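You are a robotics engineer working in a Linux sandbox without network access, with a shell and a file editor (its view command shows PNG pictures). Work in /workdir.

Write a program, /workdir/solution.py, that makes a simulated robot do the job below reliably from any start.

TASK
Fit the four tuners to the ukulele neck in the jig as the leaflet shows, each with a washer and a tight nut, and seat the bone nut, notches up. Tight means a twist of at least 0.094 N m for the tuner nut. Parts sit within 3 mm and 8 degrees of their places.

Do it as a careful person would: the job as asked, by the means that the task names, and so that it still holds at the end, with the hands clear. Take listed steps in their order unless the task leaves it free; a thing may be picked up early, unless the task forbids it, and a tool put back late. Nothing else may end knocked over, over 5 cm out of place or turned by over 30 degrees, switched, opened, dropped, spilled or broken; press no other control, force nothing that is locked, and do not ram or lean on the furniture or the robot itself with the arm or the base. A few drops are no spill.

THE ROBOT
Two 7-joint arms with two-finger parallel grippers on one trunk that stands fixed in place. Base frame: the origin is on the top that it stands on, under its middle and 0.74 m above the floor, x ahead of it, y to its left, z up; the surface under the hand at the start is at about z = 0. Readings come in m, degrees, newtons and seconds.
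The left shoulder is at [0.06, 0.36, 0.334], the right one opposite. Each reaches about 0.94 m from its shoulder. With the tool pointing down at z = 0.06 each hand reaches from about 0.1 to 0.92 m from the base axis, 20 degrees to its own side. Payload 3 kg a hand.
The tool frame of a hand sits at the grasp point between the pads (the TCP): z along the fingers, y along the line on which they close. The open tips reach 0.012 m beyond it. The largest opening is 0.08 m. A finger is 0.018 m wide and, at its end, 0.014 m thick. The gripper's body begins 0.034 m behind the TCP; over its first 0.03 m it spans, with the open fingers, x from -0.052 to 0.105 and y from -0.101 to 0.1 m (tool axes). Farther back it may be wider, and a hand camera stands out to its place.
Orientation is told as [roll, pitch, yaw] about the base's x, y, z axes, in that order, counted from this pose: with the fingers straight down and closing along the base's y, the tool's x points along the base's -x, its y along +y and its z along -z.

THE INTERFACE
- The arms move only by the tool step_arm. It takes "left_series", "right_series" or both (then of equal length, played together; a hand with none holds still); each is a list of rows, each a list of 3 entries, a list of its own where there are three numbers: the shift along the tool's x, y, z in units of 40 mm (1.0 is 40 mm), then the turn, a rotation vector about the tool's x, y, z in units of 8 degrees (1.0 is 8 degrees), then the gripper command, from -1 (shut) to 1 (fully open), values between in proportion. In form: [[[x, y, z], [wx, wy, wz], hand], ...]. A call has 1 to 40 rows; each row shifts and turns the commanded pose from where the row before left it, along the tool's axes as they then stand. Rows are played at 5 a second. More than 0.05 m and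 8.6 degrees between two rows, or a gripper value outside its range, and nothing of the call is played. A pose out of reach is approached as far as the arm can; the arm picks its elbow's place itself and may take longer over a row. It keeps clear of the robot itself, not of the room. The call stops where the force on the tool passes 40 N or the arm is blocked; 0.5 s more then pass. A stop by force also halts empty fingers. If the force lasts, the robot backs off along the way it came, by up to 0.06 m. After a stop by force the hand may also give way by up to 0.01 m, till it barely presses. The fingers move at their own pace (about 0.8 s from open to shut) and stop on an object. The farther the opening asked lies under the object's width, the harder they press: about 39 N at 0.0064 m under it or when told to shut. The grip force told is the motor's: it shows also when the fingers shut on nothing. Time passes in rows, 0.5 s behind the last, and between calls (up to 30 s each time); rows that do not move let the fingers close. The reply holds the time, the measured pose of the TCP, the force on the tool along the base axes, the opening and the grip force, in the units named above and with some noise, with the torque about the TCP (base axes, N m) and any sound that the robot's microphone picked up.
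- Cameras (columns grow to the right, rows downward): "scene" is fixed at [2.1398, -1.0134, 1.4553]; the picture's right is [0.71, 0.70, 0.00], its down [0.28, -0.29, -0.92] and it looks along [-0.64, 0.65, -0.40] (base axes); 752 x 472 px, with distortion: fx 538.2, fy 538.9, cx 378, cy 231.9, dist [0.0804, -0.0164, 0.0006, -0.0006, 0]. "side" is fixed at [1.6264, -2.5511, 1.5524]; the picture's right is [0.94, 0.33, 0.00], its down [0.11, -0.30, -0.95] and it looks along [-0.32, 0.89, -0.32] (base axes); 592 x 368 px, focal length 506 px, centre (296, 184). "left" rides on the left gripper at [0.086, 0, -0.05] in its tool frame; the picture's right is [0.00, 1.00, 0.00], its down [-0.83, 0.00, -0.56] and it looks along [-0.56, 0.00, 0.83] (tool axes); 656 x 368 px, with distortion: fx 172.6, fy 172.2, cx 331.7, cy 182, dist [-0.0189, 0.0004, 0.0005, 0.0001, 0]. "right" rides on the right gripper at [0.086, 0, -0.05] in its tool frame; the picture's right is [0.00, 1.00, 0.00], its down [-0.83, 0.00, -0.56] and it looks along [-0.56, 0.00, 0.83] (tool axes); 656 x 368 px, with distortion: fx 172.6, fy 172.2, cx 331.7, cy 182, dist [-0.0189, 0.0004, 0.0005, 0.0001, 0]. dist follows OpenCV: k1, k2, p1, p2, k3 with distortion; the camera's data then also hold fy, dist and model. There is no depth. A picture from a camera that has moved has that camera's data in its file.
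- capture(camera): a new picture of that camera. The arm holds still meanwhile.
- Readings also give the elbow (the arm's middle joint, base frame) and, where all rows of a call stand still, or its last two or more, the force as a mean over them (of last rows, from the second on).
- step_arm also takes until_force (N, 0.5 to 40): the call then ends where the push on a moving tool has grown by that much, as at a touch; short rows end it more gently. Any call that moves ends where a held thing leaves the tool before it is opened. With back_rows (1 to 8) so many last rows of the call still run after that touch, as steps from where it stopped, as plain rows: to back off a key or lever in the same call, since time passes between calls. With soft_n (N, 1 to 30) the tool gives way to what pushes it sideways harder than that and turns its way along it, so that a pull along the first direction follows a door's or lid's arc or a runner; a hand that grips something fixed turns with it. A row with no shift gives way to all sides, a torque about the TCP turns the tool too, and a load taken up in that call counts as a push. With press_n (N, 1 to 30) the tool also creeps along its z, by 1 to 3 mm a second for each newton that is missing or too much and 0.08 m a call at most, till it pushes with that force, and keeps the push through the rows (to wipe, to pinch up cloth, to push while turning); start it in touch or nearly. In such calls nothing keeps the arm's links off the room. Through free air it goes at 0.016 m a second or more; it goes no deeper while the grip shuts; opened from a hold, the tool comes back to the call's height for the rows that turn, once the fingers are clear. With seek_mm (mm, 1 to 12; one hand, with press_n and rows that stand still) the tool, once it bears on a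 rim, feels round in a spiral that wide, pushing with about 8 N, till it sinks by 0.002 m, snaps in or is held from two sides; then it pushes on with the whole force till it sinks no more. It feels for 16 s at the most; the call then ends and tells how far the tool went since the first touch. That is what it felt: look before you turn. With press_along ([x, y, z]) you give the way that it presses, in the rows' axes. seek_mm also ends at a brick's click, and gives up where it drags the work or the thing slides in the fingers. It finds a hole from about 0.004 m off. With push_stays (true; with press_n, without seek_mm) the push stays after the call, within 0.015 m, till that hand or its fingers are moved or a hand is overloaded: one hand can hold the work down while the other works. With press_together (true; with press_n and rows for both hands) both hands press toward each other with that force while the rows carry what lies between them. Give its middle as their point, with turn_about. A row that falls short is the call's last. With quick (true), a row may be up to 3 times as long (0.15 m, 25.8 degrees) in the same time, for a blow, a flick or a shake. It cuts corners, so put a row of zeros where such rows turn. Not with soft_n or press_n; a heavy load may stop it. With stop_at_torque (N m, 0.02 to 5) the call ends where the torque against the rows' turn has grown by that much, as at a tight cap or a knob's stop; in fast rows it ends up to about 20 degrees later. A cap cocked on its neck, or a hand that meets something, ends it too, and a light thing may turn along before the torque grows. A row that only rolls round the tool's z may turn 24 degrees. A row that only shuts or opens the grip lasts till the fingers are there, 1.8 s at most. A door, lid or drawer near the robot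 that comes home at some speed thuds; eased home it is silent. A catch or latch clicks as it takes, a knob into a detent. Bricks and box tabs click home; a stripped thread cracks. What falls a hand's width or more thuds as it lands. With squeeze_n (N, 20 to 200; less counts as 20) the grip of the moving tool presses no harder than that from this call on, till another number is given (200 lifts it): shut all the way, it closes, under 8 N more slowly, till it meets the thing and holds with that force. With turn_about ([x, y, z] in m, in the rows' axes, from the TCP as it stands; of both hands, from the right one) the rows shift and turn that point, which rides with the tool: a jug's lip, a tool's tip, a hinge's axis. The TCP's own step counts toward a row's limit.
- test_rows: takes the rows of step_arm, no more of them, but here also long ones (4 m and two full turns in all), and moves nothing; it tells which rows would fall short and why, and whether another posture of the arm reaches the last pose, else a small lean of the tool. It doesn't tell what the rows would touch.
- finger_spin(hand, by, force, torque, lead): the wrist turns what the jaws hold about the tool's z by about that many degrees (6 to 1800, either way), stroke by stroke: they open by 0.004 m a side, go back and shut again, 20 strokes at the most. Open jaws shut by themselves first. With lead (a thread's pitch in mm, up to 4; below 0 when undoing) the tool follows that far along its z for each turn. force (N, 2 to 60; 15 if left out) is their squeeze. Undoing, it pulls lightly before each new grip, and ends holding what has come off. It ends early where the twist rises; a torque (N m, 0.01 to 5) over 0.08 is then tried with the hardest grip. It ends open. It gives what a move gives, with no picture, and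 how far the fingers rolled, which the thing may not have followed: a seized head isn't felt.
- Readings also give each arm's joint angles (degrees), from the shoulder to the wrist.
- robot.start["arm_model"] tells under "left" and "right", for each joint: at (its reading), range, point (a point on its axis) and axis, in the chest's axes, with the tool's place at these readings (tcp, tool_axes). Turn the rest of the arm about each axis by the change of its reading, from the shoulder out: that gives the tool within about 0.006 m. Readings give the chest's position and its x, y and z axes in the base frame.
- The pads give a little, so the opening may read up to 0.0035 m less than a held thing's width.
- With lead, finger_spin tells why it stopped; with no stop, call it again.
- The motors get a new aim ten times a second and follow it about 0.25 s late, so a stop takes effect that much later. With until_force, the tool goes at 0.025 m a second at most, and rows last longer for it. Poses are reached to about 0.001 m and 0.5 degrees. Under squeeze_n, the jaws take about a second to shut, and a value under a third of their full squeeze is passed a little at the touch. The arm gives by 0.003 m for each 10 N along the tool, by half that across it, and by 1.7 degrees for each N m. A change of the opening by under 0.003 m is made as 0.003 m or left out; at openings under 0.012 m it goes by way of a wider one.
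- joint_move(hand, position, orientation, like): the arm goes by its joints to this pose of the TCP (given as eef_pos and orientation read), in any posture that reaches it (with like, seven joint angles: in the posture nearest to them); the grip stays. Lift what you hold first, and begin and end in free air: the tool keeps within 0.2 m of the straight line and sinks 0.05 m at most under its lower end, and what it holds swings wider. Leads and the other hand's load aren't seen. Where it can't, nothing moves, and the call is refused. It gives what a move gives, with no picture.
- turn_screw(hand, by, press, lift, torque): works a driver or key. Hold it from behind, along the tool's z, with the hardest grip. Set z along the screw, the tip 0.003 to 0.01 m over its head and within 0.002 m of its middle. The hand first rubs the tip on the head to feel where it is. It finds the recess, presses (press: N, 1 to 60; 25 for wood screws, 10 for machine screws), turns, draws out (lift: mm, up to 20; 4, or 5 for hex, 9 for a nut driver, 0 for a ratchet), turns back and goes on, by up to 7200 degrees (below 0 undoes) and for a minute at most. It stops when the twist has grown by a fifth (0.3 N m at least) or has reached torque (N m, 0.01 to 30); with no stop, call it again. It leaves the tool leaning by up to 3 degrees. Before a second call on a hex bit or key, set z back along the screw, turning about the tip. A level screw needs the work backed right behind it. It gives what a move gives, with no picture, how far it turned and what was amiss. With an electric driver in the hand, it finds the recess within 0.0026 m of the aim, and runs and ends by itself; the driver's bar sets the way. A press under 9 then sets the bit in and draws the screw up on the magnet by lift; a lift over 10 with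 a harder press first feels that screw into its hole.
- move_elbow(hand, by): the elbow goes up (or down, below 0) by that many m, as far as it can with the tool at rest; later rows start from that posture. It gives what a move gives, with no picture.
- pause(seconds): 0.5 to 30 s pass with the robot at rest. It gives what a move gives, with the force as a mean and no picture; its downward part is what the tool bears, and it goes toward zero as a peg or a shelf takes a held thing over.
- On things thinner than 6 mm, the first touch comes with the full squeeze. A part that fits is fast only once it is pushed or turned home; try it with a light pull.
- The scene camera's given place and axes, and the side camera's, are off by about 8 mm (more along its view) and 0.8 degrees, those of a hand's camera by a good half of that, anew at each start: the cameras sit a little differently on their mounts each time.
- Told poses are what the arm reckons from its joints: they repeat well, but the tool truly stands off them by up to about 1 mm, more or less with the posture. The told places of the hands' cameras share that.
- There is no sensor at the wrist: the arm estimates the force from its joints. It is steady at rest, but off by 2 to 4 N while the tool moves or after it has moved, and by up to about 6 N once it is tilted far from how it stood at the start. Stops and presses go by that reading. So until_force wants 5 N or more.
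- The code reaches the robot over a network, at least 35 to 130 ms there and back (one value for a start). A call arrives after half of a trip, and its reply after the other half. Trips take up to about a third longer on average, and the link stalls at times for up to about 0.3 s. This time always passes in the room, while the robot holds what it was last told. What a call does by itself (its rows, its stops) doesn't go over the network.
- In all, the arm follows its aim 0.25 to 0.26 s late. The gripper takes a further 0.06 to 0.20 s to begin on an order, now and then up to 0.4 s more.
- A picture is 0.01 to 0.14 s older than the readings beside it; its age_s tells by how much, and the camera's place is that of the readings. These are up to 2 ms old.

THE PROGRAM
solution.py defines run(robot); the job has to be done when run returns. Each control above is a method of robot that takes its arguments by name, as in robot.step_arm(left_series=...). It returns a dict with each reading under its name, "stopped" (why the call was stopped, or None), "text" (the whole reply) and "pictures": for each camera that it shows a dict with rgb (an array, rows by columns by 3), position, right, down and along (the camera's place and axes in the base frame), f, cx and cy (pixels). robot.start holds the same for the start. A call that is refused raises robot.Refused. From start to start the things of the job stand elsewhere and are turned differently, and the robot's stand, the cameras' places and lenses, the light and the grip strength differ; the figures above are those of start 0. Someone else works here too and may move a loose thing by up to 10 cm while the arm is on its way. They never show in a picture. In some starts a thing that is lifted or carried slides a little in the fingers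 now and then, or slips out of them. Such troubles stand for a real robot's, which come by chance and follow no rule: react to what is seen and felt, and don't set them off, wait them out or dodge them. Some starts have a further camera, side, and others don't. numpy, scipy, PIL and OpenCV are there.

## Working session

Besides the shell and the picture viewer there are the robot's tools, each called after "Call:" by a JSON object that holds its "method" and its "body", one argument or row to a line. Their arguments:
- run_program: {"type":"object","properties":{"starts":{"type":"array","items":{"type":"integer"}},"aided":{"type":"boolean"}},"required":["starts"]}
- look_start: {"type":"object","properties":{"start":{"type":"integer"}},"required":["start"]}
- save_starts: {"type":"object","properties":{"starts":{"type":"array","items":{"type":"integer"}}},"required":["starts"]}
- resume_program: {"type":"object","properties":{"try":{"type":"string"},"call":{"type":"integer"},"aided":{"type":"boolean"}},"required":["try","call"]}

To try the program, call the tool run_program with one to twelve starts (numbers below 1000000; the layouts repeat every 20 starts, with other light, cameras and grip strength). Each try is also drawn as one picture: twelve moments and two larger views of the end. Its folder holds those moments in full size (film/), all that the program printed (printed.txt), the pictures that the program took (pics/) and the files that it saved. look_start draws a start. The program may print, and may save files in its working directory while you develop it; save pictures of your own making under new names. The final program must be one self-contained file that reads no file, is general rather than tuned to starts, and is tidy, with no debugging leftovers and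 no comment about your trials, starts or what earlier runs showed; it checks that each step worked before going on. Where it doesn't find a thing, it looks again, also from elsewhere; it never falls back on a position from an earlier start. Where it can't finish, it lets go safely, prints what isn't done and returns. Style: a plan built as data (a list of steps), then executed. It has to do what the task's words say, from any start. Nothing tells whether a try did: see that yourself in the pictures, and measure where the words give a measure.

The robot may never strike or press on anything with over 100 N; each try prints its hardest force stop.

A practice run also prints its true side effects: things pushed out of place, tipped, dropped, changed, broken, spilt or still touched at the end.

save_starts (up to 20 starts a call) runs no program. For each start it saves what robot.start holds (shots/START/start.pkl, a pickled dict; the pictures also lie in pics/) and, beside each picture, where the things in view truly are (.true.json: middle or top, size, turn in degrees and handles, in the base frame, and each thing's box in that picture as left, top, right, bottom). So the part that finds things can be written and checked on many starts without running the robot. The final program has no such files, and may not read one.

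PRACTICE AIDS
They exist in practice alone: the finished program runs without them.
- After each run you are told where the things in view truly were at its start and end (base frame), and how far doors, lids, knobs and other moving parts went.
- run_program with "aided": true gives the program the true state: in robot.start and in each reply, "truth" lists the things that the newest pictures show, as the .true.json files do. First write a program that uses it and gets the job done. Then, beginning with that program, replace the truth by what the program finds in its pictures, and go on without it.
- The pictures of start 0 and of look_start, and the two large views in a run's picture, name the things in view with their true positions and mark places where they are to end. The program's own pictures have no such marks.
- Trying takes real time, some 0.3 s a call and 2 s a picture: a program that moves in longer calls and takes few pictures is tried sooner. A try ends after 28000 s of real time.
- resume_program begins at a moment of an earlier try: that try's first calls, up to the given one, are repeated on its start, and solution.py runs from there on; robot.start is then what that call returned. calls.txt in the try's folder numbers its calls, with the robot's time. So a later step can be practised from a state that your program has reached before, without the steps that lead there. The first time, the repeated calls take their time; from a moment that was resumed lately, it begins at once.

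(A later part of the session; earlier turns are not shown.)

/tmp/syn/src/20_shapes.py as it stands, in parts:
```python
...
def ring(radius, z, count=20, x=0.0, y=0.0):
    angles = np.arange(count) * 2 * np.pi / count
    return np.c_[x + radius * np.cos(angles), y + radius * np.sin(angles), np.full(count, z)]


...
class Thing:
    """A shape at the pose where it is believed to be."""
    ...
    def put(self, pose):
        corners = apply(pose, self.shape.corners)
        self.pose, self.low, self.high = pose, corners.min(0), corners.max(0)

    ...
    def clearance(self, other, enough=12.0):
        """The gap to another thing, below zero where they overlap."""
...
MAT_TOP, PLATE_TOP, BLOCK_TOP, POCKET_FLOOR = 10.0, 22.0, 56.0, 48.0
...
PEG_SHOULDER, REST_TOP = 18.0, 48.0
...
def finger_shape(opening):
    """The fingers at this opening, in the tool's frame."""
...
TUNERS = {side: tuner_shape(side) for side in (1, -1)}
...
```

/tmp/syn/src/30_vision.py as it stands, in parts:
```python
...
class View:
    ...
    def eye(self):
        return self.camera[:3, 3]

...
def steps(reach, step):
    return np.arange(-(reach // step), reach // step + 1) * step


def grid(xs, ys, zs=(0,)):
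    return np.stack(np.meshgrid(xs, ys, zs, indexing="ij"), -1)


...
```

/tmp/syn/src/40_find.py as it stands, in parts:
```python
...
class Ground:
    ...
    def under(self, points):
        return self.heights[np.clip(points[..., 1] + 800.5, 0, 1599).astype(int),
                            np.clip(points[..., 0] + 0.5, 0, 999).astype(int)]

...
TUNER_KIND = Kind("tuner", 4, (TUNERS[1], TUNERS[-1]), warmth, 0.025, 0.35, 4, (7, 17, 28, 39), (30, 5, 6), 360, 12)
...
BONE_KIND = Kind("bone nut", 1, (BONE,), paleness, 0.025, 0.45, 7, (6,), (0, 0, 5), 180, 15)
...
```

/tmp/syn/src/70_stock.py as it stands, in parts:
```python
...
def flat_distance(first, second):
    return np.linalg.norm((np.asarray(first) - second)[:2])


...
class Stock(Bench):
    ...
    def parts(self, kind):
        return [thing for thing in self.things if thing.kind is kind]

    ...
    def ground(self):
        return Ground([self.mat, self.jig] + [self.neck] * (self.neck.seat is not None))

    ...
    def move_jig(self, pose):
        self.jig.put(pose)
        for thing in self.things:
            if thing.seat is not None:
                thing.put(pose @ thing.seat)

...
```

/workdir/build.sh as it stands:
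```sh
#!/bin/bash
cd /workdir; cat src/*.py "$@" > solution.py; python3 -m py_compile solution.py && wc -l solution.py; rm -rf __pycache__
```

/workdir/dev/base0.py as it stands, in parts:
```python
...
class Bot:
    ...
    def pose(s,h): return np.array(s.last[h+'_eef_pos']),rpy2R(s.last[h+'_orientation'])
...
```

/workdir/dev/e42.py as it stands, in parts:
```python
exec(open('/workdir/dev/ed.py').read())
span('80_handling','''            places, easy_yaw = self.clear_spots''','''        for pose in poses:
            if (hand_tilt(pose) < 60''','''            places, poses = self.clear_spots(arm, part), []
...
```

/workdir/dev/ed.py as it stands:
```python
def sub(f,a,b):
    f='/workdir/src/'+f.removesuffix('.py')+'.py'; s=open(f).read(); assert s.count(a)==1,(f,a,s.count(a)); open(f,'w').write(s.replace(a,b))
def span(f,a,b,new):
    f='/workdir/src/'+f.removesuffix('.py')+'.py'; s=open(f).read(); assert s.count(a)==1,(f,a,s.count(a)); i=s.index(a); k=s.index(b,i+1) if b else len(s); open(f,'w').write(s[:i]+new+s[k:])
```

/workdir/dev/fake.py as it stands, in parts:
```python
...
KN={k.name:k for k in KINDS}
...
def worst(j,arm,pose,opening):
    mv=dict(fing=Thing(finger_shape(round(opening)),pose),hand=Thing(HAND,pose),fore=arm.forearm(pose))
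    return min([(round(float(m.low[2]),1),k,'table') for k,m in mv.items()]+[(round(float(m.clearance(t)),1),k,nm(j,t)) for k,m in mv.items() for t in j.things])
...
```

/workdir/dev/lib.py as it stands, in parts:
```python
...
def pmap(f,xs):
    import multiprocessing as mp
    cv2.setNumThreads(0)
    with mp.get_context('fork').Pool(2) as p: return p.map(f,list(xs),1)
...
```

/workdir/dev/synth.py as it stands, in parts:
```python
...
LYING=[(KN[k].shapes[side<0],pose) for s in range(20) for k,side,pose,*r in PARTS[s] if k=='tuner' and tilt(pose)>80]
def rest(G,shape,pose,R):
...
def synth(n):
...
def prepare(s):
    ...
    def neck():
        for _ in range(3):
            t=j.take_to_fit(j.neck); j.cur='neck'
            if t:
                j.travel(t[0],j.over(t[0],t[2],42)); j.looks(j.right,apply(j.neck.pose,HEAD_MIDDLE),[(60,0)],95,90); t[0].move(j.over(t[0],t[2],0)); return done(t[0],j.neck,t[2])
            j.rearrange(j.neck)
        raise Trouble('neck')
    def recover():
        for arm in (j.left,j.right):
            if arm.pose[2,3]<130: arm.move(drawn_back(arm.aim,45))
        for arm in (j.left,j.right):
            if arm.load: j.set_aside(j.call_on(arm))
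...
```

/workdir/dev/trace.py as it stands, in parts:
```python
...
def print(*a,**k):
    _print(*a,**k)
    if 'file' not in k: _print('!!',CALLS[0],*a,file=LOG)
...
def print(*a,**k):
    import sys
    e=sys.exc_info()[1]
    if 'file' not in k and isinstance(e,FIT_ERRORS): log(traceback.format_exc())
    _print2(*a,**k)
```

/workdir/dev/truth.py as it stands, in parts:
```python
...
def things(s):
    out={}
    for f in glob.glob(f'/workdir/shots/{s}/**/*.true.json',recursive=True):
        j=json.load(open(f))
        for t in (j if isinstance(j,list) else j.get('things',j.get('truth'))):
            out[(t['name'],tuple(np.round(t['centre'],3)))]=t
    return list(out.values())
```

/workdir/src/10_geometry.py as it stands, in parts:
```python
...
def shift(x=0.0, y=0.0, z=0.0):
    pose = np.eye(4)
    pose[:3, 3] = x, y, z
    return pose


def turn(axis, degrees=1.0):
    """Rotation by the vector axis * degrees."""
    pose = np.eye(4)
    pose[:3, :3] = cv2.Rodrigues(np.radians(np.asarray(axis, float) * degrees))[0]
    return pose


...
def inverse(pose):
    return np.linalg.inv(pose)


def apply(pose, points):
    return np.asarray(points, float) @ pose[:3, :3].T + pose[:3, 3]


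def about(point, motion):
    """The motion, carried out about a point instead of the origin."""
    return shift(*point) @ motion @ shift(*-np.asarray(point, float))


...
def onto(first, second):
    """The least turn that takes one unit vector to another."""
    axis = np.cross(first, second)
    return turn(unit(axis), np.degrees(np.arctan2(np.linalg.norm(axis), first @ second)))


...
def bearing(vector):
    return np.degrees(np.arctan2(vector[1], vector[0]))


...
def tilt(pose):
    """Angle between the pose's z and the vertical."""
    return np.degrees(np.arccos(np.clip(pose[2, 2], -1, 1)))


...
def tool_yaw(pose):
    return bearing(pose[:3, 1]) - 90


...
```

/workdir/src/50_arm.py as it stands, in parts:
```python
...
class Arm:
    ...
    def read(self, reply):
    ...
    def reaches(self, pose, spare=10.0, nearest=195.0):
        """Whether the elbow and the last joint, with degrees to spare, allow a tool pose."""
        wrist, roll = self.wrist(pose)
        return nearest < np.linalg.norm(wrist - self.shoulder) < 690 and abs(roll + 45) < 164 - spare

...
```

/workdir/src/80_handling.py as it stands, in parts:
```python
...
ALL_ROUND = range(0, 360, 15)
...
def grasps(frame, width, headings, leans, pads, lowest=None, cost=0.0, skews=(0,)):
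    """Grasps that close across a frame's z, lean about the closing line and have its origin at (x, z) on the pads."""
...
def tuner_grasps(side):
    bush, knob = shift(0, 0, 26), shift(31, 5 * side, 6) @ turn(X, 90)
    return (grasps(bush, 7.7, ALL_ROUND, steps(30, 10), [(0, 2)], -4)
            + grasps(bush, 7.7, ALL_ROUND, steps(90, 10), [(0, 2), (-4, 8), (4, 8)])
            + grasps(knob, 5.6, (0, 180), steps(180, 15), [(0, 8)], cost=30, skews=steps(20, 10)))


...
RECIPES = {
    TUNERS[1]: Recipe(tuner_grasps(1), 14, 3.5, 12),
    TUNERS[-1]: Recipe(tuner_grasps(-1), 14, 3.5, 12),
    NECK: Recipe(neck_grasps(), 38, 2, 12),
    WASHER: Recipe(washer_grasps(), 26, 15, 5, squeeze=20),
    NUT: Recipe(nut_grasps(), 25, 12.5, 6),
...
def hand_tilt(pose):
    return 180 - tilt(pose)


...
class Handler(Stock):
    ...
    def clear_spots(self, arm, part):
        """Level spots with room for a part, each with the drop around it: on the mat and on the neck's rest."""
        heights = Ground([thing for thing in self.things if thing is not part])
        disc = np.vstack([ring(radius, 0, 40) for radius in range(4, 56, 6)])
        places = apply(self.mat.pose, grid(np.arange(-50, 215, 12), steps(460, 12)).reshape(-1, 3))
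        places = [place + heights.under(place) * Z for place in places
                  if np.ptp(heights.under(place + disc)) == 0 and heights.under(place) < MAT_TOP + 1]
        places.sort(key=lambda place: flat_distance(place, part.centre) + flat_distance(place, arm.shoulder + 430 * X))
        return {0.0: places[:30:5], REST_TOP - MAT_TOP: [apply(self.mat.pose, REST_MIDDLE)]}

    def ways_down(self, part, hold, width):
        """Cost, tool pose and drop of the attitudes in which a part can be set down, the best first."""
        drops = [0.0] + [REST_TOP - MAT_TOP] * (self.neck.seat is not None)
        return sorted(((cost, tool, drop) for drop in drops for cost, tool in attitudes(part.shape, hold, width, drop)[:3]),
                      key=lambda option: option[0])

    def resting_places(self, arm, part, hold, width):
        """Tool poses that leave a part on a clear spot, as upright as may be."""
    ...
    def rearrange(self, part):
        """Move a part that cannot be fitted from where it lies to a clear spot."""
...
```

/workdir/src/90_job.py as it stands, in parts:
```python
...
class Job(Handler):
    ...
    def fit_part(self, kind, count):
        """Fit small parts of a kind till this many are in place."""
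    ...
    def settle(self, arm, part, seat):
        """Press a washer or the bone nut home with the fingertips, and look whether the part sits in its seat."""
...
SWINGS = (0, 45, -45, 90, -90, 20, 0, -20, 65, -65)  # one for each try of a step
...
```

```bash
cd /workdir; m(){ awk -v a=$2 -v b=$3 '$1>=a && $1<=b' runs/043_start$1/moves.txt | cut -c1-190; echo; }; m 114 755 768; grep -B8 -A5 "STOP 765" runs/043_start114/log.txt | cut -c1-140; m 137 925 945; m 117 756 764; m 116 198 207
```

```text
755 capture 180 left
757 step_arm left 4  (562.8 235.3 59.9) (0.0 0.1 -89.9) F (-1.4 -1.1 -0.6) w25.8 j (-106.2 -44.4 124.0 128.0 60.8 41.5 -116.1) 
758 capture 181 left
761 step_arm left 6  (497.6 239.3 62.2) (0.2 -0.1 -116.1) F (-0.1 -0.8 -0.2) w31.2 j (-100.7 -34.4 124.3 140.5 59.6 32.8 -142.1) 
762 capture 182 left
763 step_arm left 5  (497.4 239.3 42.0) (0.2 -0.1 -116.0) F (-0.4 -0.9 -0.2) w31.2 j (-104.0 -37.0 128.5 139.2 63.6 31.8 -144.8) 
764 step_arm left 7 {'until_force': 8} (497.5 239.4 22.5) (0.2 -0.1 -116.1) F (1.6 -0.5 2.8) w30.8 j (-106.8 -39.7 132.1 137.7 67.4 31.0 -147.3) 
765 step_arm left 1 {'squeeze_n': 20} (496.8 239.3 22.6) (-0.1 0.0 -116.1) F (-1.5 -1.2 -1.1) w18.6 j (-106.6 -39.8 131.9 137.7 67.0 31.2 -147.0) stopped in row 1 (left hand): the force on t
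766 step_arm left 6  (496.9 239.3 47.1) (-0.1 0.0 -116.1) F (-0.4 -1.3 -1.3) w15.2 j (-102.8 -36.6 127.2 139.5 62.5 32.4 -143.9) 
768 step_arm left 17  (539.0 239.5 75.1) (0.1 0.0 -68.0) F (0.0 -0.4 -0.3) w15.2 j (-99.0 -43.4 118.1 132.9 62.7 42.9 -95.6) 

  hover 173 m0.62 w67 (0.6 0.3 0.0)
  take left washer True tilt 0 yaw -116 open+9 cost 57 w14.8 miss (0.3 0.0 0.1)
   STOP 731 step_arm stopped in row 25 (left hand): the held thing left the tool; the commanded pose is now the measured one
!! 731 put on washer 4: the left arm was stopped on its way
 survey (70.2 264.5 32.0)
  noticed 178 washer (73.0 228.4 10.0) y13 t0 s0.77 true+0.6
  look 181 washer (73.0 228.5 10.0) y-11 t0 s0.74 true+0.6 moved 0.1
  hover 182 m0.75 w69 (-0.0 0.5 0.0)
   STOP 765 step_arm stopped in row 1 (left hand): the force on the tool passed its limit at 40 N (the readings are from after the 
  take left washer True tilt 0 yaw -116 open+14 cost 40 w15.2 miss (-0.0 0.0 0.4)
  jig 183 1 True (0.1 0.1) m0.63
  hold 184 m0.27 w15.2 true (-2.1 -0.0 -0.8) 
  jig 184 2 True (-0.0 0.1) m0.61
   tap (0.0 0.0 9.8)
925 step_arm right 5  (648.5 -100.2 108.2) (0.1 0.1 -0.2) F (-1.4 1.3 -1.1) w45.4 j (39.2 34.6 -16.5 105.7 14.2 41.7 15.1) 
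926 capture 214 right
929 step_arm right 10  (583.2 -48.3 103.3) (-0.1 -45.2 44.3) F (-0.6 0.2 -0.9) w50.4 j (3.0 37.2 23.9 134.4 -9.3 -30.8 -17.4) 
930 capture 215 right
931 step_arm right 4  (583.0 -48.1 82.9) (0.0 -45.2 44.3) F (0.5 -0.1 -0.3) w50.4 j (4.1 40.5 22.7 133.0 -9.1 -32.6 -18.4) 
932 step_arm right 7 {'until_force': 8} (583.4 -48.0 72.6) (0.0 -45.1 44.3) F (1.3 -0.9 -1.0) w50.4 j (-0.6 43.9 29.0 132.3 -2.6 -33.1 -27.8) 
933 step_arm right 5 {'until_force': 8} (582.9 -48.1 68.5) (-0.1 -44.7 44.3) F (-0.3 -1.3 -0.3) w50.4 j (-0.4 44.3 28.9 132.1 -2.0 -32.9 -28.4) 
934 step_arm right 4 {'until_force': 8} (583.7 -49.0 66.5) (0.6 -44.6 43.8) F (0.1 -1.6 -1.2) w50.4 j (-2.1 45.2 30.6 131.9 -1.1 -32.7 -30.1) 
935 step_arm right 3 {'until_force': 8} (583.3 -48.5 66.5) (0.6 -44.6 43.9) F (-0.1 -0.8 -0.1) w50.4 j (-2.1 45.2 30.6 131.9 -1.3 -32.6 -30.1) 
936 pause right 0 {'seconds': 1} (583.3 -48.5 66.5) (0.6 -44.6 43.9) F (0.0 -0.8 0.0) w50.4 j (-2.1 45.2 30.6 131.9 -1.3 -32.6 -30.1) 
937 step_arm right 8 {'until_force': 15} (583.8 -48.1 111.1) (0.6 -44.6 43.9) F (0.4 -0.4 -2.5) w50.4 j (-4.3 37.8 33.2 135.0 -0.8 -28.7 -27.6) 
939 step_arm right 10  (527.9 18.2 107.5) (-0.3 0.1 89.5) F (-0.3 -0.2 -1.5) w50.4 j (14.9 30.4 24.4 115.5 -20.3 38.0 -36.9) 
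940 capture 216 right
942 step_arm right 5  (582.1 -47.8 108.1) (-0.3 0.1 89.4) F (-1.0 -0.3 -1.2) w50.4 j (8.2 30.9 23.2 114.1 -19.4 38.5 -45.7) 
943 capture 217 right
945 step_arm right 5  (638.1 16.9 107.7) (-0.2 0.1 89.4) F (-0.5 -0.9 -2.2) w50.4 j (14.6 42.9 21.9 92.8 -20.2 48.1 -44.7) 

756 step_arm right 1 {'squeeze_n': 200} (593.3 -38.2 63.9) (0.0 35.1 30.3) F (1.2 0.1 0.7) w34.9 j (14.0 60.2 26.3 68.2 -19.7 92.0 10.8) 
757 step_arm right 6  (593.0 -37.9 89.0) (0.0 35.2 30.3) F (0.6 0.1 -2.1) w34.9 j (13.7 57.7 26.7 68.8 -18.9 93.7 10.8) 
760 step_arm right 13  (580.8 -48.6 84.4) (-0.3 -45.0 45.2) F (-2.0 1.0 -1.2) w34.9 j (5.9 39.6 20.1 133.2 -12.5 -32.6 -15.1) 
761 step_arm right 9 {'until_force': 7} (581.4 -48.8 73.2) (0.3 -45.0 44.8) F (-2.3 0.3 -1.2) w34.9 j (-6.9 46.2 36.6 132.7 3.7 -32.7 -37.9) 
762 step_arm right 5 {'until_force': 7} (581.5 -48.6 69.3) (0.3 -45.0 44.8) F (-2.5 -0.1 -1.0) w34.9 j (-6.0 46.5 35.4 132.4 2.5 -32.9 -36.6) 
763 step_arm right 4 {'until_force': 7} (581.0 -49.6 66.8) (0.3 -45.0 44.8) F (-2.1 0.3 -1.0) w34.9 j (-7.0 47.3 36.5 132.4 3.6 -33.2 -38.5) 
764 step_arm right 1 {'squeeze_n': 200} (581.2 -49.5 66.8) (0.3 -44.7 45.1) F (-1.9 -0.2 -1.3) w44.9 j (-7.0 47.1 36.5 132.3 3.6 -32.5 -38.5) 

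203 step_arm right 5  (358.6 -394.3 70.2) (-0.5 7.3 69.6) F (0.3 0.8 0.5) w21.5 j (-49.1 1.3 37.1 169.5 -39.2 12.8 -43.2) stopped in row 4 (right hand): the arm was blocked (arm near the rob
204 pause right 0 {'seconds': 1} (358.9 -394.3 70.2) (-0.5 7.3 69.6) F (0.3 0.9 0.6) w21.5 j (-49.1 1.3 37.1 169.5 -39.1 12.8 -43.2) 
205 step_arm right 8 {'until_force': 15} (359.0 -394.5 114.9) (-0.5 7.3 69.6) F (-0.3 1.2 0.9) w21.5 j (-33.9 -13.8 33.8 172.9 1.8 20.7 -72.4) 
207 step_arm right 8  (368.1 -293.6 73.2) (-0.1 -0.1 114.5) F (-0.9 1.3 0.3) w21.5 j (-22.2 1.5 32.8 170.3 -4.8 8.4 -99.2) 
```

```bash
cd /workdir; cat dev/synth.py; cat runs/043_start114/printed.txt | tail -5
```

```text
exec(open('/workdir/dev/fake.py').read())
import sys,os
LYING=[(KN[k].shapes[side<0],pose) for s in range(20) for k,side,pose,*r in PARTS[s] if k=='tuner' and tilt(pose)>80]
def rest(G,shape,pose,R):
    pts=shape.skeleton; com=np.array([6,0,10.]) if shape in TUNERS.values() else shape.centre
    def height(P): 
        W=pts@P[:,:3,:3].transpose(0,2,1)+P[:,None,:3,3]; lift=(G.under(W)-W[...,2]).max(1); P=P.copy(); P[:,2,3]+=lift; return P,(P@np.r_[com,1])[:,2]
    P,h=height(pose[None]); pose,h=P[0],h[0]
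    for it in range(60):
        c=apply(pose,com); a=R.uniform(0,360)
        P,H=height(np.array([about(c,turn(level(a+b),d))@pose for b in range(0,360,30) for d in (.5,3)]))
        if H.min()>h-.003: break
        pose,h=P[H.argmin()],H.min()
    return pose
def synth(n):
    R=np.random.default_rng(n); j=fake_job(n%20); M0=j.mat.pose
    M=shift(R.choice([375,425]),R.choice([-90,-40,10,60,110])); old=j.things; j.things=old[:4]
    j.leaflet.put(M@inverse(M0)@j.leaflet.pose); j.neck.put(M@inverse(M0)@j.neck.pose); j.mat.put(M); j.jig.put(M)
    for x,y in PEGS: j.things.append(Thing(WASHER,M@shift(x,y,18),WASHER_KIND,.8))
    G=Ground([j.mat])
    for kind,shape in [(TUNER_KIND,TUNERS[s]) for s in (1,-1,1,-1)]+[(BONE_KIND,BONE)]+[(NUT_KIND,NUT)]*4:
        u=R.random()
        while True:
            lo,hi=((-135,-415),(205,-228)) if kind is TUNER_KIND else ((-115,245),(235,400))
            rot=np.eye(4)
            if kind is TUNER_KIND and u<float(os.environ.get("LY",.1)):
                c=[p for s,p in LYING if s is shape]; rot=c[R.integers(len(c))].copy(); rot[:3,3]=0
            if kind is BONE_KIND and u<.12: rot=turn(Y,90*R.choice([-1,1,-1,1,2]))
            if kind is NUT_KIND and u<.03: rot=turn(X,90)
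            pose=shift(*apply(M,[*R.uniform(lo,hi),0]))@turn(Z,R.uniform(0,360))@rot@shift(*-shape.centre)
            pose=G.settle(shape,pose[None])[0]; t=Thing(shape,pose,kind,.5)
            C=apply(pose,shape.corners); low=C[C[:,2]<C[:,2].min()+9.5]
            if np.ptp(G.under(low))>1:
                if not os.environ.get('EDGE'): continue
                pose=rest(G,shape,pose,R); t.put(pose)
            if t.clearance(j.leaflet,40)>25 and t.clearance(j.jig,40)>13 and t.clearance(j.neck,40)>15 and all(t.clearance(o,40)>(3 if o.kind is WASHER_KIND else 14) for o in j.things[4:]) and np.hypot(*t.centre[:2])>280: break
        j.things.append(t)
    return j

def drop(j,part):
    c=part.centre; up=np.abs(part.pose[2,:3]).argmax()
    if tilt(part.pose)<(27 if part.kind is not NUT_KIND else 60): p=about(c,onto(part.pose[:3,2],Z))@part.pose
    else: p=about(c,turn(unit(np.cross(Z,part.pose[:3,2])),90-tilt(part.pose)))@part.pose
    part.put(j.ground().settle(part.shape,p[None])[0])
def prepare(s):
    j=synth(s); j.clear_hands(); j.msgs=[]; j.moves=0; M=inverse(j.mat.pose)
    def inspect(arm,part,swing=0):
        j.cur=f"{nm(j,part)}{apply(M,part.centre)[:2].round()} t{tilt(part.pose):.0f}"
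        j.looks(arm,part.centre,AROUND,105,tool_yaw(arm.aim)+swing,3); return True
    def done(arm,part,seat,*a):
        if arm.load: j.let_go(arm)
        part.seat=seat; j.move_jig(j.jig.pose)
    def set_aside(arm):
        p=arm.load; Job.set_aside(j,arm); j.moves+=1
        if p.kind: drop(j,p)
    def forget(p): p.snags=0
    def neck():
        for _ in range(3):
            t=j.take_to_fit(j.neck); j.cur='neck'
            if t:
                j.travel(t[0],j.over(t[0],t[2],42)); j.looks(j.right,apply(j.neck.pose,HEAD_MIDDLE),[(60,0)],95,90); t[0].move(j.over(t[0],t[2],0)); return done(t[0],j.neck,t[2])
            j.rearrange(j.neck)
        raise Trouble('neck')
    def recover():
        for arm in (j.left,j.right):
            if arm.pose[2,3]<130: arm.move(drawn_back(arm.aim,45))
        for arm in (j.left,j.right):
            if arm.load: j.set_aside(j.call_on(arm))
    j.inspect=inspect; j.settle=j.tighten=done; j.set_aside=set_aside; j.forget=forget; j.neckstep=neck; j.recover=recover
    j.insert=lambda arm,seat,low:(j.carry(arm,seat),arm.move(j.over(arm,seat,max(0,low))))
    j.measure_jig=lambda *a:None
    return j
def play(j,stop=None):
    for step in PLAN[5:-1]:
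        tr=None
        if stop and stop in step.name: return True
        for j.swing in SWINGS:
            try:
                if tr: j.recover()
                j.neckstep() if 'lower' in step.name else step.action(j,*step.arguments)
                break
            except Trouble as e: tr=e; j.msgs.append(f'{step.name[-8:]}:{j.cur}:{str(e)[:24]}')
        else: return False
    return True
def one(s):
    t0=time.time(); j=prepare(s); ok=play(j,os.environ.get("STOP"))
    if j.msgs or j.moves>6: print(s,'ok' if ok else 'FAIL',j.mat.pose[:2,3],'moves',j.moves,len(j.msgs),list(dict.fromkeys(j.msgs))[:3],round(time.time()-t0),flush=True)
if __name__=='__main__' and len(sys.argv)>1: pmap(one,eval(sys.argv[1]))
put on washer 3: the left arm was stopped on its way
put on washer 3: the left arm was stopped on its way
put on washer 4: the jaws did not close on the part
put on washer 4: the left arm was stopped on its way
The tuners, washers, nuts and the bone nut are fitted.
```

```bash
cd /workdir; cat > /tmp/a.py <<'E'
import os; os.environ.update(EDGE='1',LY='.07')
src=open('/workdir/dev/synth.py').read().rsplit('if __name__',1)[0]; exec(src)
def one(s):
    j=prepare(s); M=inverse(j.mat.pose); out=[f'--- {s} {j.mat.pose[:2,3]}']
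    j.things=[t for t in j.things if t.kind in (None,BONE_KIND)]; j.neck.seat=np.eye(4); j.move_jig(j.jig.pose); b=j.things[-1]
    d=lambda:f'{f1(b.centre)} tilt {tilt(b.pose):.0f} top-> {bearing(b.pose[:3,2]):.0f}'
    take=j.take
    def tk(a,p,g,o):
        s0=d(); r=take(a,p,g,o)
        if r: out.append(f'  {s0} | {a.name} w{g.width:.0f} htilt {hand_tilt(a.pose):.0f} yaw {tool_yaw(a.pose):.0f} costs {[round(x[0]) for x in j.ways_down(p,g.hold,g.width)]}')
        return r
    j.take=tk; lg=j.let_go
    def let(a): out[-1]+=f' -> {tilt(b.pose):.0f} htilt {hand_tilt(a.pose):.0f} yaw {tool_yaw(a.pose):.0f}'; lg(a)
    j.let_go=let
    try: j.fit_part(BONE_KIND,1)
    except Trouble as e: out.append(str(e))
    print('\n'.join(out))
def f1(v): return '('+' '.join('%.0f'%x for x in np.ravel(v))+')'
pmap(one,[1038,1164,1222,1261,1277,1288])
E
OMP_NUM_THREADS=1 python /tmp/a.py
```

```text
--- 1164 [375.  60.]
  (417 424 11) tilt 99 top-> 21 | left w13 htilt 0 yaw -70 costs [197, 199, 199, 205, 206, 207] -> 99 htilt 0 yaw -61
  (481 360 20) tilt 90 top-> 30 | left w10 htilt 0 yaw -60 costs [180, 182, 182, 188, 189, 189] -> 90 htilt 0 yaw -60
  (481 360 20) tilt 90 top-> 30 | left w10 htilt 0 yaw -60 costs [180, 182, 182, 188, 189, 189] -> 90 htilt 0 yaw -60
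  (481 360 20) tilt 90 top-> 30 | left w10 htilt 0 yaw -60 costs [180, 182, 182, 188, 189, 189] -> 90 htilt 0 yaw -60
the bone nut could not be set up for fitting
--- 1261 [425. -40.]
  (426 329 9) tilt 81 top-> -20 | left w18 htilt 10 yaw -100 costs [160, 160, 160, 167, 167, 167] -> 80 htilt 0 yaw -51
  (471 380 11) tilt 90 top-> 30 | left w10 htilt 0 yaw -60 costs [180, 181, 181, 188, 189, 189] -> 90 htilt 0 yaw -60
  (471 380 11) tilt 90 top-> 30 | left w10 htilt 0 yaw -60 costs [180, 182, 182, 188, 189, 189] -> 90 htilt 0 yaw -60
  (471 380 11) tilt 90 top-> 30 | left w10 htilt 0 yaw -60 costs [180, 182, 182, 188, 189, 189] -> 90 htilt 0 yaw -60
the bone nut could not be set up for fitting
--- 1288 [375. -40.]
  (273 249 11) tilt 20 top-> 152 | left w5 htilt 40 yaw -210 costs [8, 14, 16, 18, 22, 26]
there is no clear spot to put the part down
--- 1038 [375. -40.]
  (527 330 9) tilt 89 top-> -6 | left w14 htilt 0 yaw -90 costs [179, 179, 180, 187, 187, 187] -> 89 htilt 0 yaw -54
  (505 380 9) tilt 90 top-> 30 | left w10 htilt 0 yaw -60 costs [180, 181, 183, 188, 189, 190] -> 90 htilt 0 yaw -60
  (505 380 9) tilt 90 top-> 30 | left w10 htilt 0 yaw -60 costs [180, 182, 183, 188, 189, 190] -> 90 htilt 0 yaw -60
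  (505 380 9) tilt 90 top-> 30 | left w10 htilt 0 yaw -60 costs [180, 182, 183, 188, 189, 190] -> 90 htilt 0 yaw -60
the bone nut could not be set up for fitting
--- 1222 [375. -90.]
  (402 281 9) tilt 87 top-> -163 | left w14 htilt 0 yaw -80 costs [174, 175, 175, 182, 182, 183] -> 87 htilt 0 yaw 83
  (457 330 8) tilt 90 top-> 0 | left w10 htilt 0 yaw -90 costs [180, 181, 183, 188, 189, 191] -> 90 htilt 0 yaw -60
  (457 330 8) tilt 90 top-> 30 | left w10 htilt 0 yaw -60 costs [180, 182, 183, 188, 189, 191] -> 90 htilt 0 yaw -60
  (457 330 8) tilt 90 top-> 30 | left w10 htilt 0 yaw -60 costs [180, 182, 183, 188, 189, 191] -> 90 htilt 0 yaw -60
the bone nut could not be set up for fitting
--- 1277 [425. -40.]
  (356 257 12) tilt 90 top-> -159 | left w26 htilt 0 yaw -40 costs [149, 151, 153, 157, 159, 161] -> 66 htilt 55 yaw -222
  (471 380 16) tilt 90 top-> 30 | left w10 htilt 0 yaw -60 costs [180, 181, 181, 188, 189, 189] -> 90 htilt 0 yaw -60
  (471 380 16) tilt 90 top-> 30 | left w10 htilt 0 yaw -60 costs [180, 182, 182, 188, 189, 189] -> 90 htilt 0 yaw -60
  (471 380 16) tilt 90 top-> 30 | left w10 htilt 0 yaw -60 costs [180, 182, 182, 188, 189, 189] -> 90 htilt 0 yaw -60
the bone nut could not be set up for fitting
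```

```bash
cd /workdir; python - <<'E'
s=open('dev/synth.py').read()
s=s.replace("""    part.put(j.ground().settle(part.shape,p[None])[0])
def prepare""","""    if tilt(p)>80 and part.kind is BONE_KIND:
        k=np.abs(p[2,:3]).argmax(); p=about(c,onto(p[:3,k]*np.sign(p[2,k]),Z))@p
    part.put(j.ground().settle(part.shape,p[None])[0])
def prepare""")
open('dev/synth.py','w').write(s)
E
cat > dev/fallen.py <<'E'
import os; os.environ.update(EDGE='1',LY='0')
src=open('/workdir/dev/synth.py').read().rsplit('if __name__',1)[0]; exec(src)
def f1(v): return '('+' '.join('%.0f'%x for x in np.ravel(v))+')'
kind=KN[sys.argv[1]]
def one(s):
    t0=time.time(); j=prepare(s); R=np.random.default_rng(s+5); M=j.mat.pose
    b=j.parts(kind)[0]; start=apply(inverse(M),b.centre)
    if kind is BONE_KIND:
        j.things=j.things[:4]+[b]; j.neck.seat=np.eye(4); j.move_jig(j.jig.pose)
        way=np.array([start[:2],(115,265),(115,-88),(50,-88)]); rot=turn(Y,90*R.choice([-1,1,-1,1,2]))
    else:
        j.things=[t for t in j.things if t.kind in (None,TUNER_KIND)]
        way=np.array([start[:2],(0,-265),(0,-225)]); c=[p for s_,p in LYING if s_ is b.shape]; rot=c[R.integers(len(c))].copy(); rot[:3,3]=0
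    G=j.ground()
    for _ in range(200):
        u=R.uniform(0,len(way)-1); xy=way[int(u)]+(u%1)*(way[int(u)+1]-way[int(u)])+R.normal(0,18,2)
        pose=G.settle(b.shape,(shift(*apply(M,[*xy,0]))@turn(Z,R.uniform(0,360))@rot@shift(*-b.shape.centre))[None])[0]
        b.put(rest(G,b.shape,pose,R))
        if all(b.clearance(t)>-.5 for t in j.things if t is not b) and b.high[2]<60: break
    d=f'{s} mat {f1(M[:2,3])} at {f1(apply(inverse(M),b.centre))} tilt {tilt(b.pose):.0f} top {bearing(b.pose[:3,2]):.0f}'; ok=False
    for j.swing in SWINGS[:5]:
        try:
            j.recover(); j.fit_part(kind,kind.count); ok=True; break
        except Trouble as e: j.msgs.append(f'{j.cur}:{str(e)[:24]}')
    print('ok  ' if ok else 'FAIL',d,'moves',j.moves,list(dict.fromkeys(j.msgs))[:2],round(time.time()-t0),flush=True)
pmap(one,eval(sys.argv[2]))
E
OMP_NUM_THREADS=1 timeout 560 python dev/fallen.py 'bone nut' 'range(40)' > v/f1.txt; grep -c ^ok v/f1.txt; grep -v "moves [012] \[\]" v/f1.txt | cut -c1-200
```

```text
39
ok   32 mat (425 -90) at (91 -71 12) tilt 90 top -65 moves 4 ['bone nut[ 165. -150.] t90:the bone nut could not b'] 3
FAIL 3 mat (425 -90) at (28 -94 40) tilt 90 top -47 moves 0 ['bone nut[ 28. -94.] t90:there is no room to take'] 287
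```

```bash
cd /workdir; OMP_NUM_THREADS=1 timeout 570 python dev/fallen.py 'tuner' 'range(60)' > v/f2.txt; grep -c ^ok v/f2.txt; grep -v "moves [012] \[\]" v/f2.txt | cut -c1-200
```

```text
54
ok   1 mat (375 10) at (-0 -291 22) tilt 90 top 150 moves 3 [] 4
FAIL 0 mat (425 60) at (-5 -233 18) tilt 103 top -91 moves 0 ['tuner[  -5. -233.] t103:there is no room to take'] 5
FAIL 3 mat (425 -90) at (-25 -231 23) tilt 104 top -162 moves 0 ['tuner[ -25. -231.] t104:there is no room to take'] 5
ok   21 mat (375 60) at (77 -308 22) tilt 90 top -168 moves 3 [] 7
FAIL 23 mat (375 60) at (-4 -244 17) tilt 104 top -92 moves 0 ['tuner[  -4. -244.] t104:there is no room to take'] 5
ok   25 mat (425 -90) at (-26 -280 22) tilt 90 top 116 moves 11 ['tuner[ -14. -288.] t90:the tuner could not be s'] 8
FAIL 24 mat (375 -40) at (-3 -268 22) tilt 90 top -55 moves 20 ['tuner[  70. -300.] t90:the tuner could not be s', 'tuner[  34. -288.] t90:the tuner could not be s'] 15
ok   36 mat (375 -90) at (-0 -234 22) tilt 107 top -169 moves 11 ['tuner[  22. -288.] t90:the tuner could not be s'] 9
ok   43 mat (425 60) at (3 -232 22) tilt 90 top 70 moves 3 [] 3
FAIL 41 mat (425 110) at (-87 -250 17) tilt 104 top -134 moves 0 ['tuner[ -87. -250.] t104:there is no room to take'] 6
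ok   44 mat (425 -90) at (4 -285 22) tilt 90 top 71 moves 6 ['tuner[  34. -300.] t90:the tuner could not be s'] 5
FAIL 49 mat (375 -40) at (22 -233 22) tilt 104 top -62 moves 0 ['tuner[  22. -233.] t104:there is no room to take'] 6
ok   56 mat (375 60) at (-10 -262 22) tilt 90 top 63 moves 3 [] 3
```

```bash
cd /workdir; sed -e 's/^pmap(one.*//' -e 's/    for j.swing in SWINGS\[:5\]:/    return j,b\n    for j.swing in SWINGS[:5]:/' dev/fallen.py > /tmp/f.py; cat >> /tmp/f.py <<'E'
for s in (0,3,23,41,49):
    j,b=one(s); print(s,'knob dir z %.2f'%b.pose[2,0],'y %.2f'%b.pose[2,1],'low %.1f'%b.low[2], 'bush',f1(apply(inverse(j.mat.pose)@b.pose,(0,0,26)))); why(j,b,j.right,n=2)
print([(round(tilt(p)),p[2,:3].round(2)) for s,p in LYING])
E
OMP_NUM_THREADS=1 python /tmp/f.py tuner
```

```text
0 knob dir z 0.11 y -0.97 low 10.0 bush (9 -238 17)
   ((-1.3, 'fing', 'mat'), np.True_, 'tilt 15 yaw 87 w7.7 wr 310 j7 -72')
   ((-1.3, 'fing', 'mat'), np.True_, 'tilt 15 yaw -93 w7.7 wr 310 j7 108')
   ((-4.9, 'fing', 'mat'), np.False_, 'tilt 27 yaw -97 w7.7 wr 297 j7 119')
   ((-5.0, 'fing', 'mat'), np.False_, 'tilt 27 yaw -97 w7.7 wr 292 j7 121')
3 knob dir z 0.40 y -0.89 low 10.0 bush (-25 -245 19)
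   ((-2.1, 'fing', 'jig'), np.True_, 'tilt 41 yaw -72 w5.6 wr 301 j7 35')
   ((-2.3, 'hand', 'mat'), np.True_, 'tilt 46 yaw -79 w5.6 wr 280 j7 28')
   ((-9.3, 'hand', 'tuner'), np.False_, 'tilt 34 yaw -156 w7.7 wr 253 j7 118')
   ((-12.9, 'fore', 'leaf'), np.False_, 'tilt 17 yaw -160 w7.7 wr 251 j7 -215')
23 knob dir z 0.10 y -0.97 low 10.0 bush (9 -249 17)
   ((-0.7, 'fing', 'mat'), np.True_, 'tilt 15 yaw 89 w7.7 wr 299 j7 -77')
   ((-0.7, 'fing', 'mat'), np.True_, 'tilt 15 yaw -91 w7.7 wr 299 j7 103')
   ((-4.9, 'fing', 'mat'), np.False_, 'tilt 27 yaw -98 w7.7 wr 253 j7 128')
   ((-5.0, 'fing', 'mat'), np.False_, 'tilt 27 yaw -98 w7.7 wr 251 j7 125')
41 knob dir z 0.11 y -0.97 low 10.0 bush (-80 -263 17)
   ((0.3, 'fing', 'mat'), np.True_, 'tilt 25 yaw -224 w5.6 wr 280 j7 -128')
   ((-0.6, 'hand', 'leaf'), np.True_, 'tilt 7 yaw -223 w5.6 wr 289 j7 -104')
   ((-4.9, 'fing', 'mat'), np.False_, 'tilt 32 yaw -129 w7.7 wr 254 j7 124')
   ((-5.0, 'fing', 'mat'), np.False_, 'tilt 32 yaw -129 w7.7 wr 259 j7 125')
49 knob dir z 0.13 y 0.96 low 10.0 bush (13 -242 17)
   ((-0.9, 'fing', 'mat'), np.True_, 'tilt 15 yaw -60 w7.7 wr 305 j7 64')
   ((-0.9, 'fing', 'mat'), np.True_, 'tilt 15 yaw -240 w7.7 wr 305 j7 -116')
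   ((-4.9, 'fing', 'jig'), np.False_, 'tilt 35 yaw -149 w5.6 wr 312 j7 -225')
   ((-4.9, 'fing', 'jig'), np.False_, 'tilt 35 yaw -149 w5.6 wr 312 j7 -225')
[(89, array([0.1 , 0.99, 0.01])), (90, array([-0.,  1., -0.])), (90, array([-0.,  1., -0.])), (104, array([ 0.06, -0.97, -0.25])), (90, array([-0., -1., -0.])), (90, array([-0.,  1., -0.]))]
```

```bash
cd /workdir; sed -e 's/^pmap(one.*//' -e 's/    for j.swing in SWINGS\[:5\]:/    return j,b\n    for j.swing in SWINGS[:5]:/' dev/fallen.py > /tmp/f.py; cat >> /tmp/f.py <<'E'
def tr(s):
    j,b=one(s); out=[f'--- {s} {j.mat.pose[:2,3]} side {b.shape is TUNERS[1]}']
    d=lambda:f'{f1(b.centre)} tilt {tilt(b.pose):.0f} top {bearing(b.pose[:3,2]):.0f} up {b.pose[2,:2].round(1)}'
    take=j.take
    def tk(a,p,g,o):
        s0=d(); r=take(a,p,g,o)
        if r and p is b: out.append(f'  {s0} | {a.name} w{g.width:.0f} htilt {hand_tilt(a.pose):.0f} yaw {tool_yaw(a.pose):.0f} costs {[round(x[0]) for x in j.ways_down(p,g.hold,g.width)]}')
        return r
    j.take=tk; lg=j.let_go
    def let(a):
        if a.load is b: out[-1]+=f' -> {tilt(b.pose):.0f} htilt {hand_tilt(a.pose):.0f} yaw {tool_yaw(a.pose):.0f}'
        lg(a)
    j.let_go=let
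    for j.swing in SWINGS[:2]:
        try: j.fit_part(TUNER_KIND,4); break
        except Trouble as e: out.append(str(e))
    print('\n'.join(out[:8]))
pmap(tr,[24,25,36,44])
E
OMP_NUM_THREADS=1 python /tmp/f.py tuner; grep -h -E "take .* tuner True tilt [3-9]|set aside tuner" runs/04[0-3]*/log.txt | cut -c1-100 | head -24
```

```text
  set aside tuner- (65.1 -312.8 13.2) y105 t15 s0.54 true+15.1
  set aside tuner (72.5 -436.7 3.6) y75 t15 s0.38 true+13.2
  set aside tuner- (68.2 -430.0 3.1) y120 t15 s0.44 true+19.5
  set aside tuner (16.9 -432.6 3.3) y-60 t15 s0.55 true+99.9
  take right tuner True tilt 6 yaw 77 open+14 cost 5 w6.8 miss (0.1 0.0 -0.8)
  set aside tuner (66.8 -406.2 3.4) y-60 t15 s0.52 true+20.0
  set aside tuner (-6.6 -418.7 3.4) y-60 t15 s0.53 true+72.6
  take right tuner True tilt 6 yaw 78 open+14 cost 5 w6.8 miss (0.2 0.0 -0.1)
  take right tuner True tilt 7 yaw -268 open+14 cost 5 w7.0 miss (-0.0 0.0 -0.6)
  take right tuner True tilt 4 yaw -5 open+14 cost 15 w6.7 miss (-0.5 0.0 0.1)
  take right tuner True tilt 31 yaw -70 open+5 cost 115 w6.2 miss (-0.1 0.0 0.6)
  set aside tuner (-44.8 -286.7 24.1) y30 t90 s0.42 true+110.4
  set aside tuner (8.1 -289.6 13.3) y-120 t15 s0.42 true+23.0
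  take right tuner True tilt 6 yaw 83 open+14 cost 5 w6.9 miss (0.1 0.0 -0.2)
  set aside tuner (-6.4 -418.3 3.2) y-60 t15 s0.51 true+72.8
  set aside tuner (66.1 -405.9 3.3) y-60 t15 s0.52 true+19.7
  take right tuner True tilt 4 yaw -12 open+14 cost 10 w6.5 miss (-0.3 0.0 0.1)
  set aside tuner- (65.5 -404.6 3.3) y-45 t15 s0.48 true+22.2
  take right tuner True tilt 7 yaw -268 open+14 cost 5 w6.5 miss (0.1 0.0 0.6)
  take right tuner True tilt 3 yaw -6 open+14 cost 15 w6.6 miss (0.1 0.0 -0.3)
  set aside tuner- (34.1 -258.0 11.0) y-144 t0 s0.51 true+123.7
  take right tuner True tilt 8 yaw -37 open+14 cost 5 w6.6 miss (-0.1 0.0 -0.8)
  take right tuner True tilt 5 yaw -268 open+14 cost 10 w6.6 miss (-0.3 0.0 -0.1)
  take right tuner True tilt 31 yaw -70 open+5 cost 115 w6.1 miss (0.8 0.0 0.2)
```

```bash
cd /workdir; sed -i "s/print('\\\\n'.join(out\[:8\]))/print('\\\\n'.join(out[:8]),flush=True)/" /tmp/f.py; tail -3 /tmp/f.py; OMP_NUM_THREADS=1 python /tmp/f.py tuner
```

```text
        except Trouble as e: out.append(str(e))
    print('\n'.join(out[:8]),flush=True)
pmap(tr,[24,25,36,44])
--- 24 [375. -40.] side True
  (372 -308 22) tilt 90 top -55 up [-0.  1.] | right w8 htilt 0 yaw -235 costs [86, 95, 104] -> 35 htilt 55 yaw -180
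  (445 -340 22) tilt 90 top 0 up [0. 1.] | right w8 htilt 0 yaw -180 costs [86, 95, 104] -> 35 htilt 55 yaw -180
  (445 -340 22) tilt 90 top 0 up [0. 1.] | right w8 htilt 0 yaw -180 costs [86, 95, 104] -> 35 htilt 55 yaw -180
  (445 -340 22) tilt 90 top 0 up [0. 1.] | right w8 htilt 0 yaw -180 costs [86, 95, 104] -> 35 htilt 55 yaw -180
the tuner could not be set up for fitting
  (445 -340 22) tilt 90 top 0 up [0. 1.] | right w8 htilt 0 yaw -180 costs [86, 95, 104] -> 35 htilt 55 yaw -165
  (445 -340 22) tilt 90 top 15 up [0. 1.] | right w8 htilt 0 yaw -165 costs [86, 95, 104] -> 35 htilt 55 yaw -165
--- 25 [425. -90.] side True
  (399 -370 22) tilt 90 top 116 up [-0.  1.] | right w8 htilt 0 yaw -64 costs [86, 95, 104] -> 35 htilt 55 yaw -180
  (411 -378 22) tilt 90 top 0 up [0. 1.] | right w8 htilt 0 yaw -180 costs [86, 95, 104] -> 35 htilt 55 yaw -180
  (411 -378 22) tilt 90 top 0 up [0. 1.] | right w8 htilt 0 yaw -180 costs [86, 95, 104] -> 35 htilt 55 yaw -180
  (411 -378 22) tilt 90 top 0 up [0. 1.] | right w8 htilt 0 yaw -180 costs [86, 95, 104] -> 35 htilt 55 yaw -180
the tuner could not be set up for fitting
  (411 -378 22) tilt 90 top 0 up [0. 1.] | right w8 htilt 0 yaw -180 costs [86, 95, 104] -> 35 htilt 55 yaw -165
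  (411 -378 22) tilt 90 top 15 up [0. 1.] | right w8 htilt 0 yaw -165 costs [86, 95, 104] -> 35 htilt 55 yaw -165
--- 36 [375. -90.] side True
  (375 -324 22) tilt 107 top -169 up [ 0.4 -0.9] | right w6 htilt 28 yaw -259 costs [180, 182, 182] -> 90 htilt 0 yaw -90
  (397 -378 22) tilt 90 top 0 up [ 0. -1.] | right w8 htilt 20 yaw 0 costs [80, 83, 89] -> 35 htilt 35 yaw 30
  (397 -378 22) tilt 90 top 30 up [-0. -1.] | right w8 htilt 18 yaw 30 costs [100, 103, 109] -> 45 htilt 35 yaw 30
  (397 -378 23) tilt 90 top 30 up [ 0.3 -1. ] | right w8 htilt 15 yaw 30 costs [121, 124, 129] -> 55 htilt 35 yaw 30
the tuner could not be set up for fitting
  (397 -378 27) tilt 90 top 30 up [ 0.5 -0.9] | right w8 htilt 18 yaw 30 costs [100, 101, 109] -> 45 htilt 35 yaw 45
  (397 -378 30) tilt 90 top 45 up [ 0.7 -0.7] | right w8 htilt 0 yaw 45 costs [121, 124, 129] -> 55 htilt 35 yaw 45
--- 44 [425. -90.] side True
  (429 -375 22) tilt 90 top 71 up [-0.  1.] | right w8 htilt 20 yaw 71 costs [80, 83, 89] -> 35 htilt 35 yaw -30
  (471 -366 22) tilt 90 top -30 up [0. 1.] | right w8 htilt 0 yaw -210 costs [86, 95, 104] -> 35 htilt 55 yaw -180
  (459 -390 22) tilt 90 top 0 up [0. 1.] | right w8 htilt 0 yaw -180 costs [86, 95, 104] -> 35 htilt 55 yaw -180
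  (459 -390 22) tilt 90 top 0 up [0. 1.] | right w8 htilt 0 yaw -180 costs [86, 95, 104] -> 35 htilt 55 yaw -180
the tuner could not be set up for fitting
  (459 -390 22) tilt 90 top 0 up [0. 1.] | right w8 htilt 0 yaw -180 costs [86, 95, 104] -> 35 htilt 55 yaw -165
  (459 -390 22) tilt 90 top 15 up [0. 1.] | right w8 htilt 20 yaw -165 costs [46, 55, 63] -> 15 htilt 55 yaw -180
```

```bash
cd /workdir; sed -e 's/^pmap(one.*//' -e 's/    for j.swing in SWINGS\[:5\]:/    return j,b\n    for j.swing in SWINGS[:5]:/' dev/fallen.py > /tmp/f.py; cat >> /tmp/f.py <<'E'
j,b=one(24); j.things=[t for t in j.things if t.kind is None or t is b]; j.rearrange(b); print(f1(b.centre),tilt(b.pose),b.low); a=j.right
out=[]
for g in RECIPES[b.shape].grasps:
    p=b.pose@g.pose
    if hand_tilt(p)<50:
        c=j.ways_down(b,g.hold,g.width)[0][0]
        if c<70 and abs(p[2,1])<.1: out.append((round(c),round(hand_tilt(p)),round(tool_yaw(p)),g.width,f1(g.hold[:3,3]),[worst(j,a,p,o) for o in (g.width+2,g.width+14)],a.reaches(p,3,170),round(float(Thing(finger_shape(round(g.width+2)), np.eye(4)).clearance(Thing(b.shape, g.hold))),1),next(j.resting_places(a,b,g.hold,g.width),None) is not None))
for o in sorted(out,key=lambda o:o[1])[:12]: print(*o)
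E
OMP_NUM_THREADS=1 python /tmp/f.py tuner
```

```text
(445 -340 22) 89.99999999990412 [ 423.9 -363.1   10. ]
66 10 -180 7.7 (-26 0 7) [(-10.8, 'hand', 'neck'), (-10.8, 'hand', 'neck')] True 1.1 True
66 10 -180 7.7 (-30 -0 13) [(-6.4, 'hand', 'neck'), (-6.4, 'hand', 'neck')] True 1.1 True
66 10 -180 7.7 (-22 -0 13) [(-5.9, 'hand', 'neck'), (-5.9, 'hand', 'neck')] True 1.1 True
46 20 -180 7.7 (-24 0 11) [(-15.6, 'hand', 'neck'), (-15.6, 'hand', 'neck')] True 1.1 True
46 20 -180 7.7 (-28 0 17) [(-12.2, 'hand', 'neck'), (-12.2, 'hand', 'neck')] True 1.1 True
46 20 -180 7.7 (-20 0 17) [(-9.7, 'hand', 'neck'), (-9.7, 'hand', 'neck')] True 0.8 True
26 30 -180 7.7 (-23 -0 15) [(-20.3, 'hand', 'neck'), (-20.3, 'hand', 'neck')] True 1.1 True
26 30 -180 7.7 (-27 -0 21) [(-18.0, 'hand', 'neck'), (-18.0, 'hand', 'neck')] True 1.1 True
26 30 -180 7.7 (-19 -0 21) [(-14.6, 'hand', 'neck'), (-14.6, 'hand', 'neck')] True 1.1 True
68 30 0 7.7 (23 -0 15) [(-20.3, 'hand', 'neck'), (-20.3, 'hand', 'neck')] True 1.1 True
64 30 0 7.7 (19 -0 21) [(-14.6, 'hand', 'neck'), (-14.6, 'hand', 'neck')] True 1.1 True
61 30 0 7.7 (27 -0 21) [(-18.0, 'hand', 'neck'), (-18.0, 'hand', 'neck')] True 1.1 True
```

```bash
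cd /workdir; cat > /tmp/e.py <<'E'
exec(open('/workdir/dev/ed.py').read())
span('80_handling','''        disc = np.vstack([ring(radius, 0, 40) for radius in range(4, 56, 6)])''','''        return {0.0: places''','''        near, wide = (np.vstack([ring(radius, 0, 40) for radius in range(4, most, 6)]) for most in (56, 140))
        places = apply(self.mat.pose, grid(np.arange(-50, 215, 12), steps(460, 12)).reshape(-1, 3))
        places = [place + heights.under(place) * Z for place in places
                  if np.ptp(heights.under(place + near)) == 0 and heights.under(place) < MAT_TOP + 1]
        places.sort(key=lambda place: flat_distance(place, part.centre) + flat_distance(place, arm.shoulder + 430 * X)
                    + 200 * part.snags * (heights.under(place + wide).max() > REST_TOP))
''')
sub('80_handling','''            + grasps(bush, 7.7, ALL_ROUND, steps(90, 10), [(0, 2), (-4, 8), (4, 8)])
''','''            + grasps(bush, 7.7, ALL_ROUND, steps(90, 10), [(0, 2), (-4, 8), (4, 8)])
            + grasps(bush, 7.7, np.arange(0, 360, 7.5), steps(90, 10), [(0, 8), (0, 9.8)], cost=60)
''')
E
python /tmp/e.py; ./build.sh; OMP_NUM_THREADS=1 timeout 570 python dev/fallen.py 'tuner' 'range(80)' > v/f2.txt; grep -c ^ok v/f2.txt; grep -v "moves [0123] \[\]" v/f2.txt | cut -c1-200
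```

```text
2166 solution.py
77
FAIL 3 mat (425 -90) at (-25 -231 23) tilt 104 top -162 moves 0 ['tuner[ -25. -231.] t104:there is no room to take'] 8
ok   36 mat (375 -90) at (-0 -234 22) tilt 107 top -169 moves 4 ['tuner[  46. -420.] t90:the tuner could not be s'] 5
FAIL 41 mat (425 110) at (-87 -250 17) tilt 104 top -134 moves 0 ['tuner[ -87. -250.] t104:there is no room to take'] 9
FAIL 79 mat (375 110) at (-41 -213 23) tilt 107 top 145 moves 0 ['tuner[ -41. -213.] t107:there is no room to take'] 6
```

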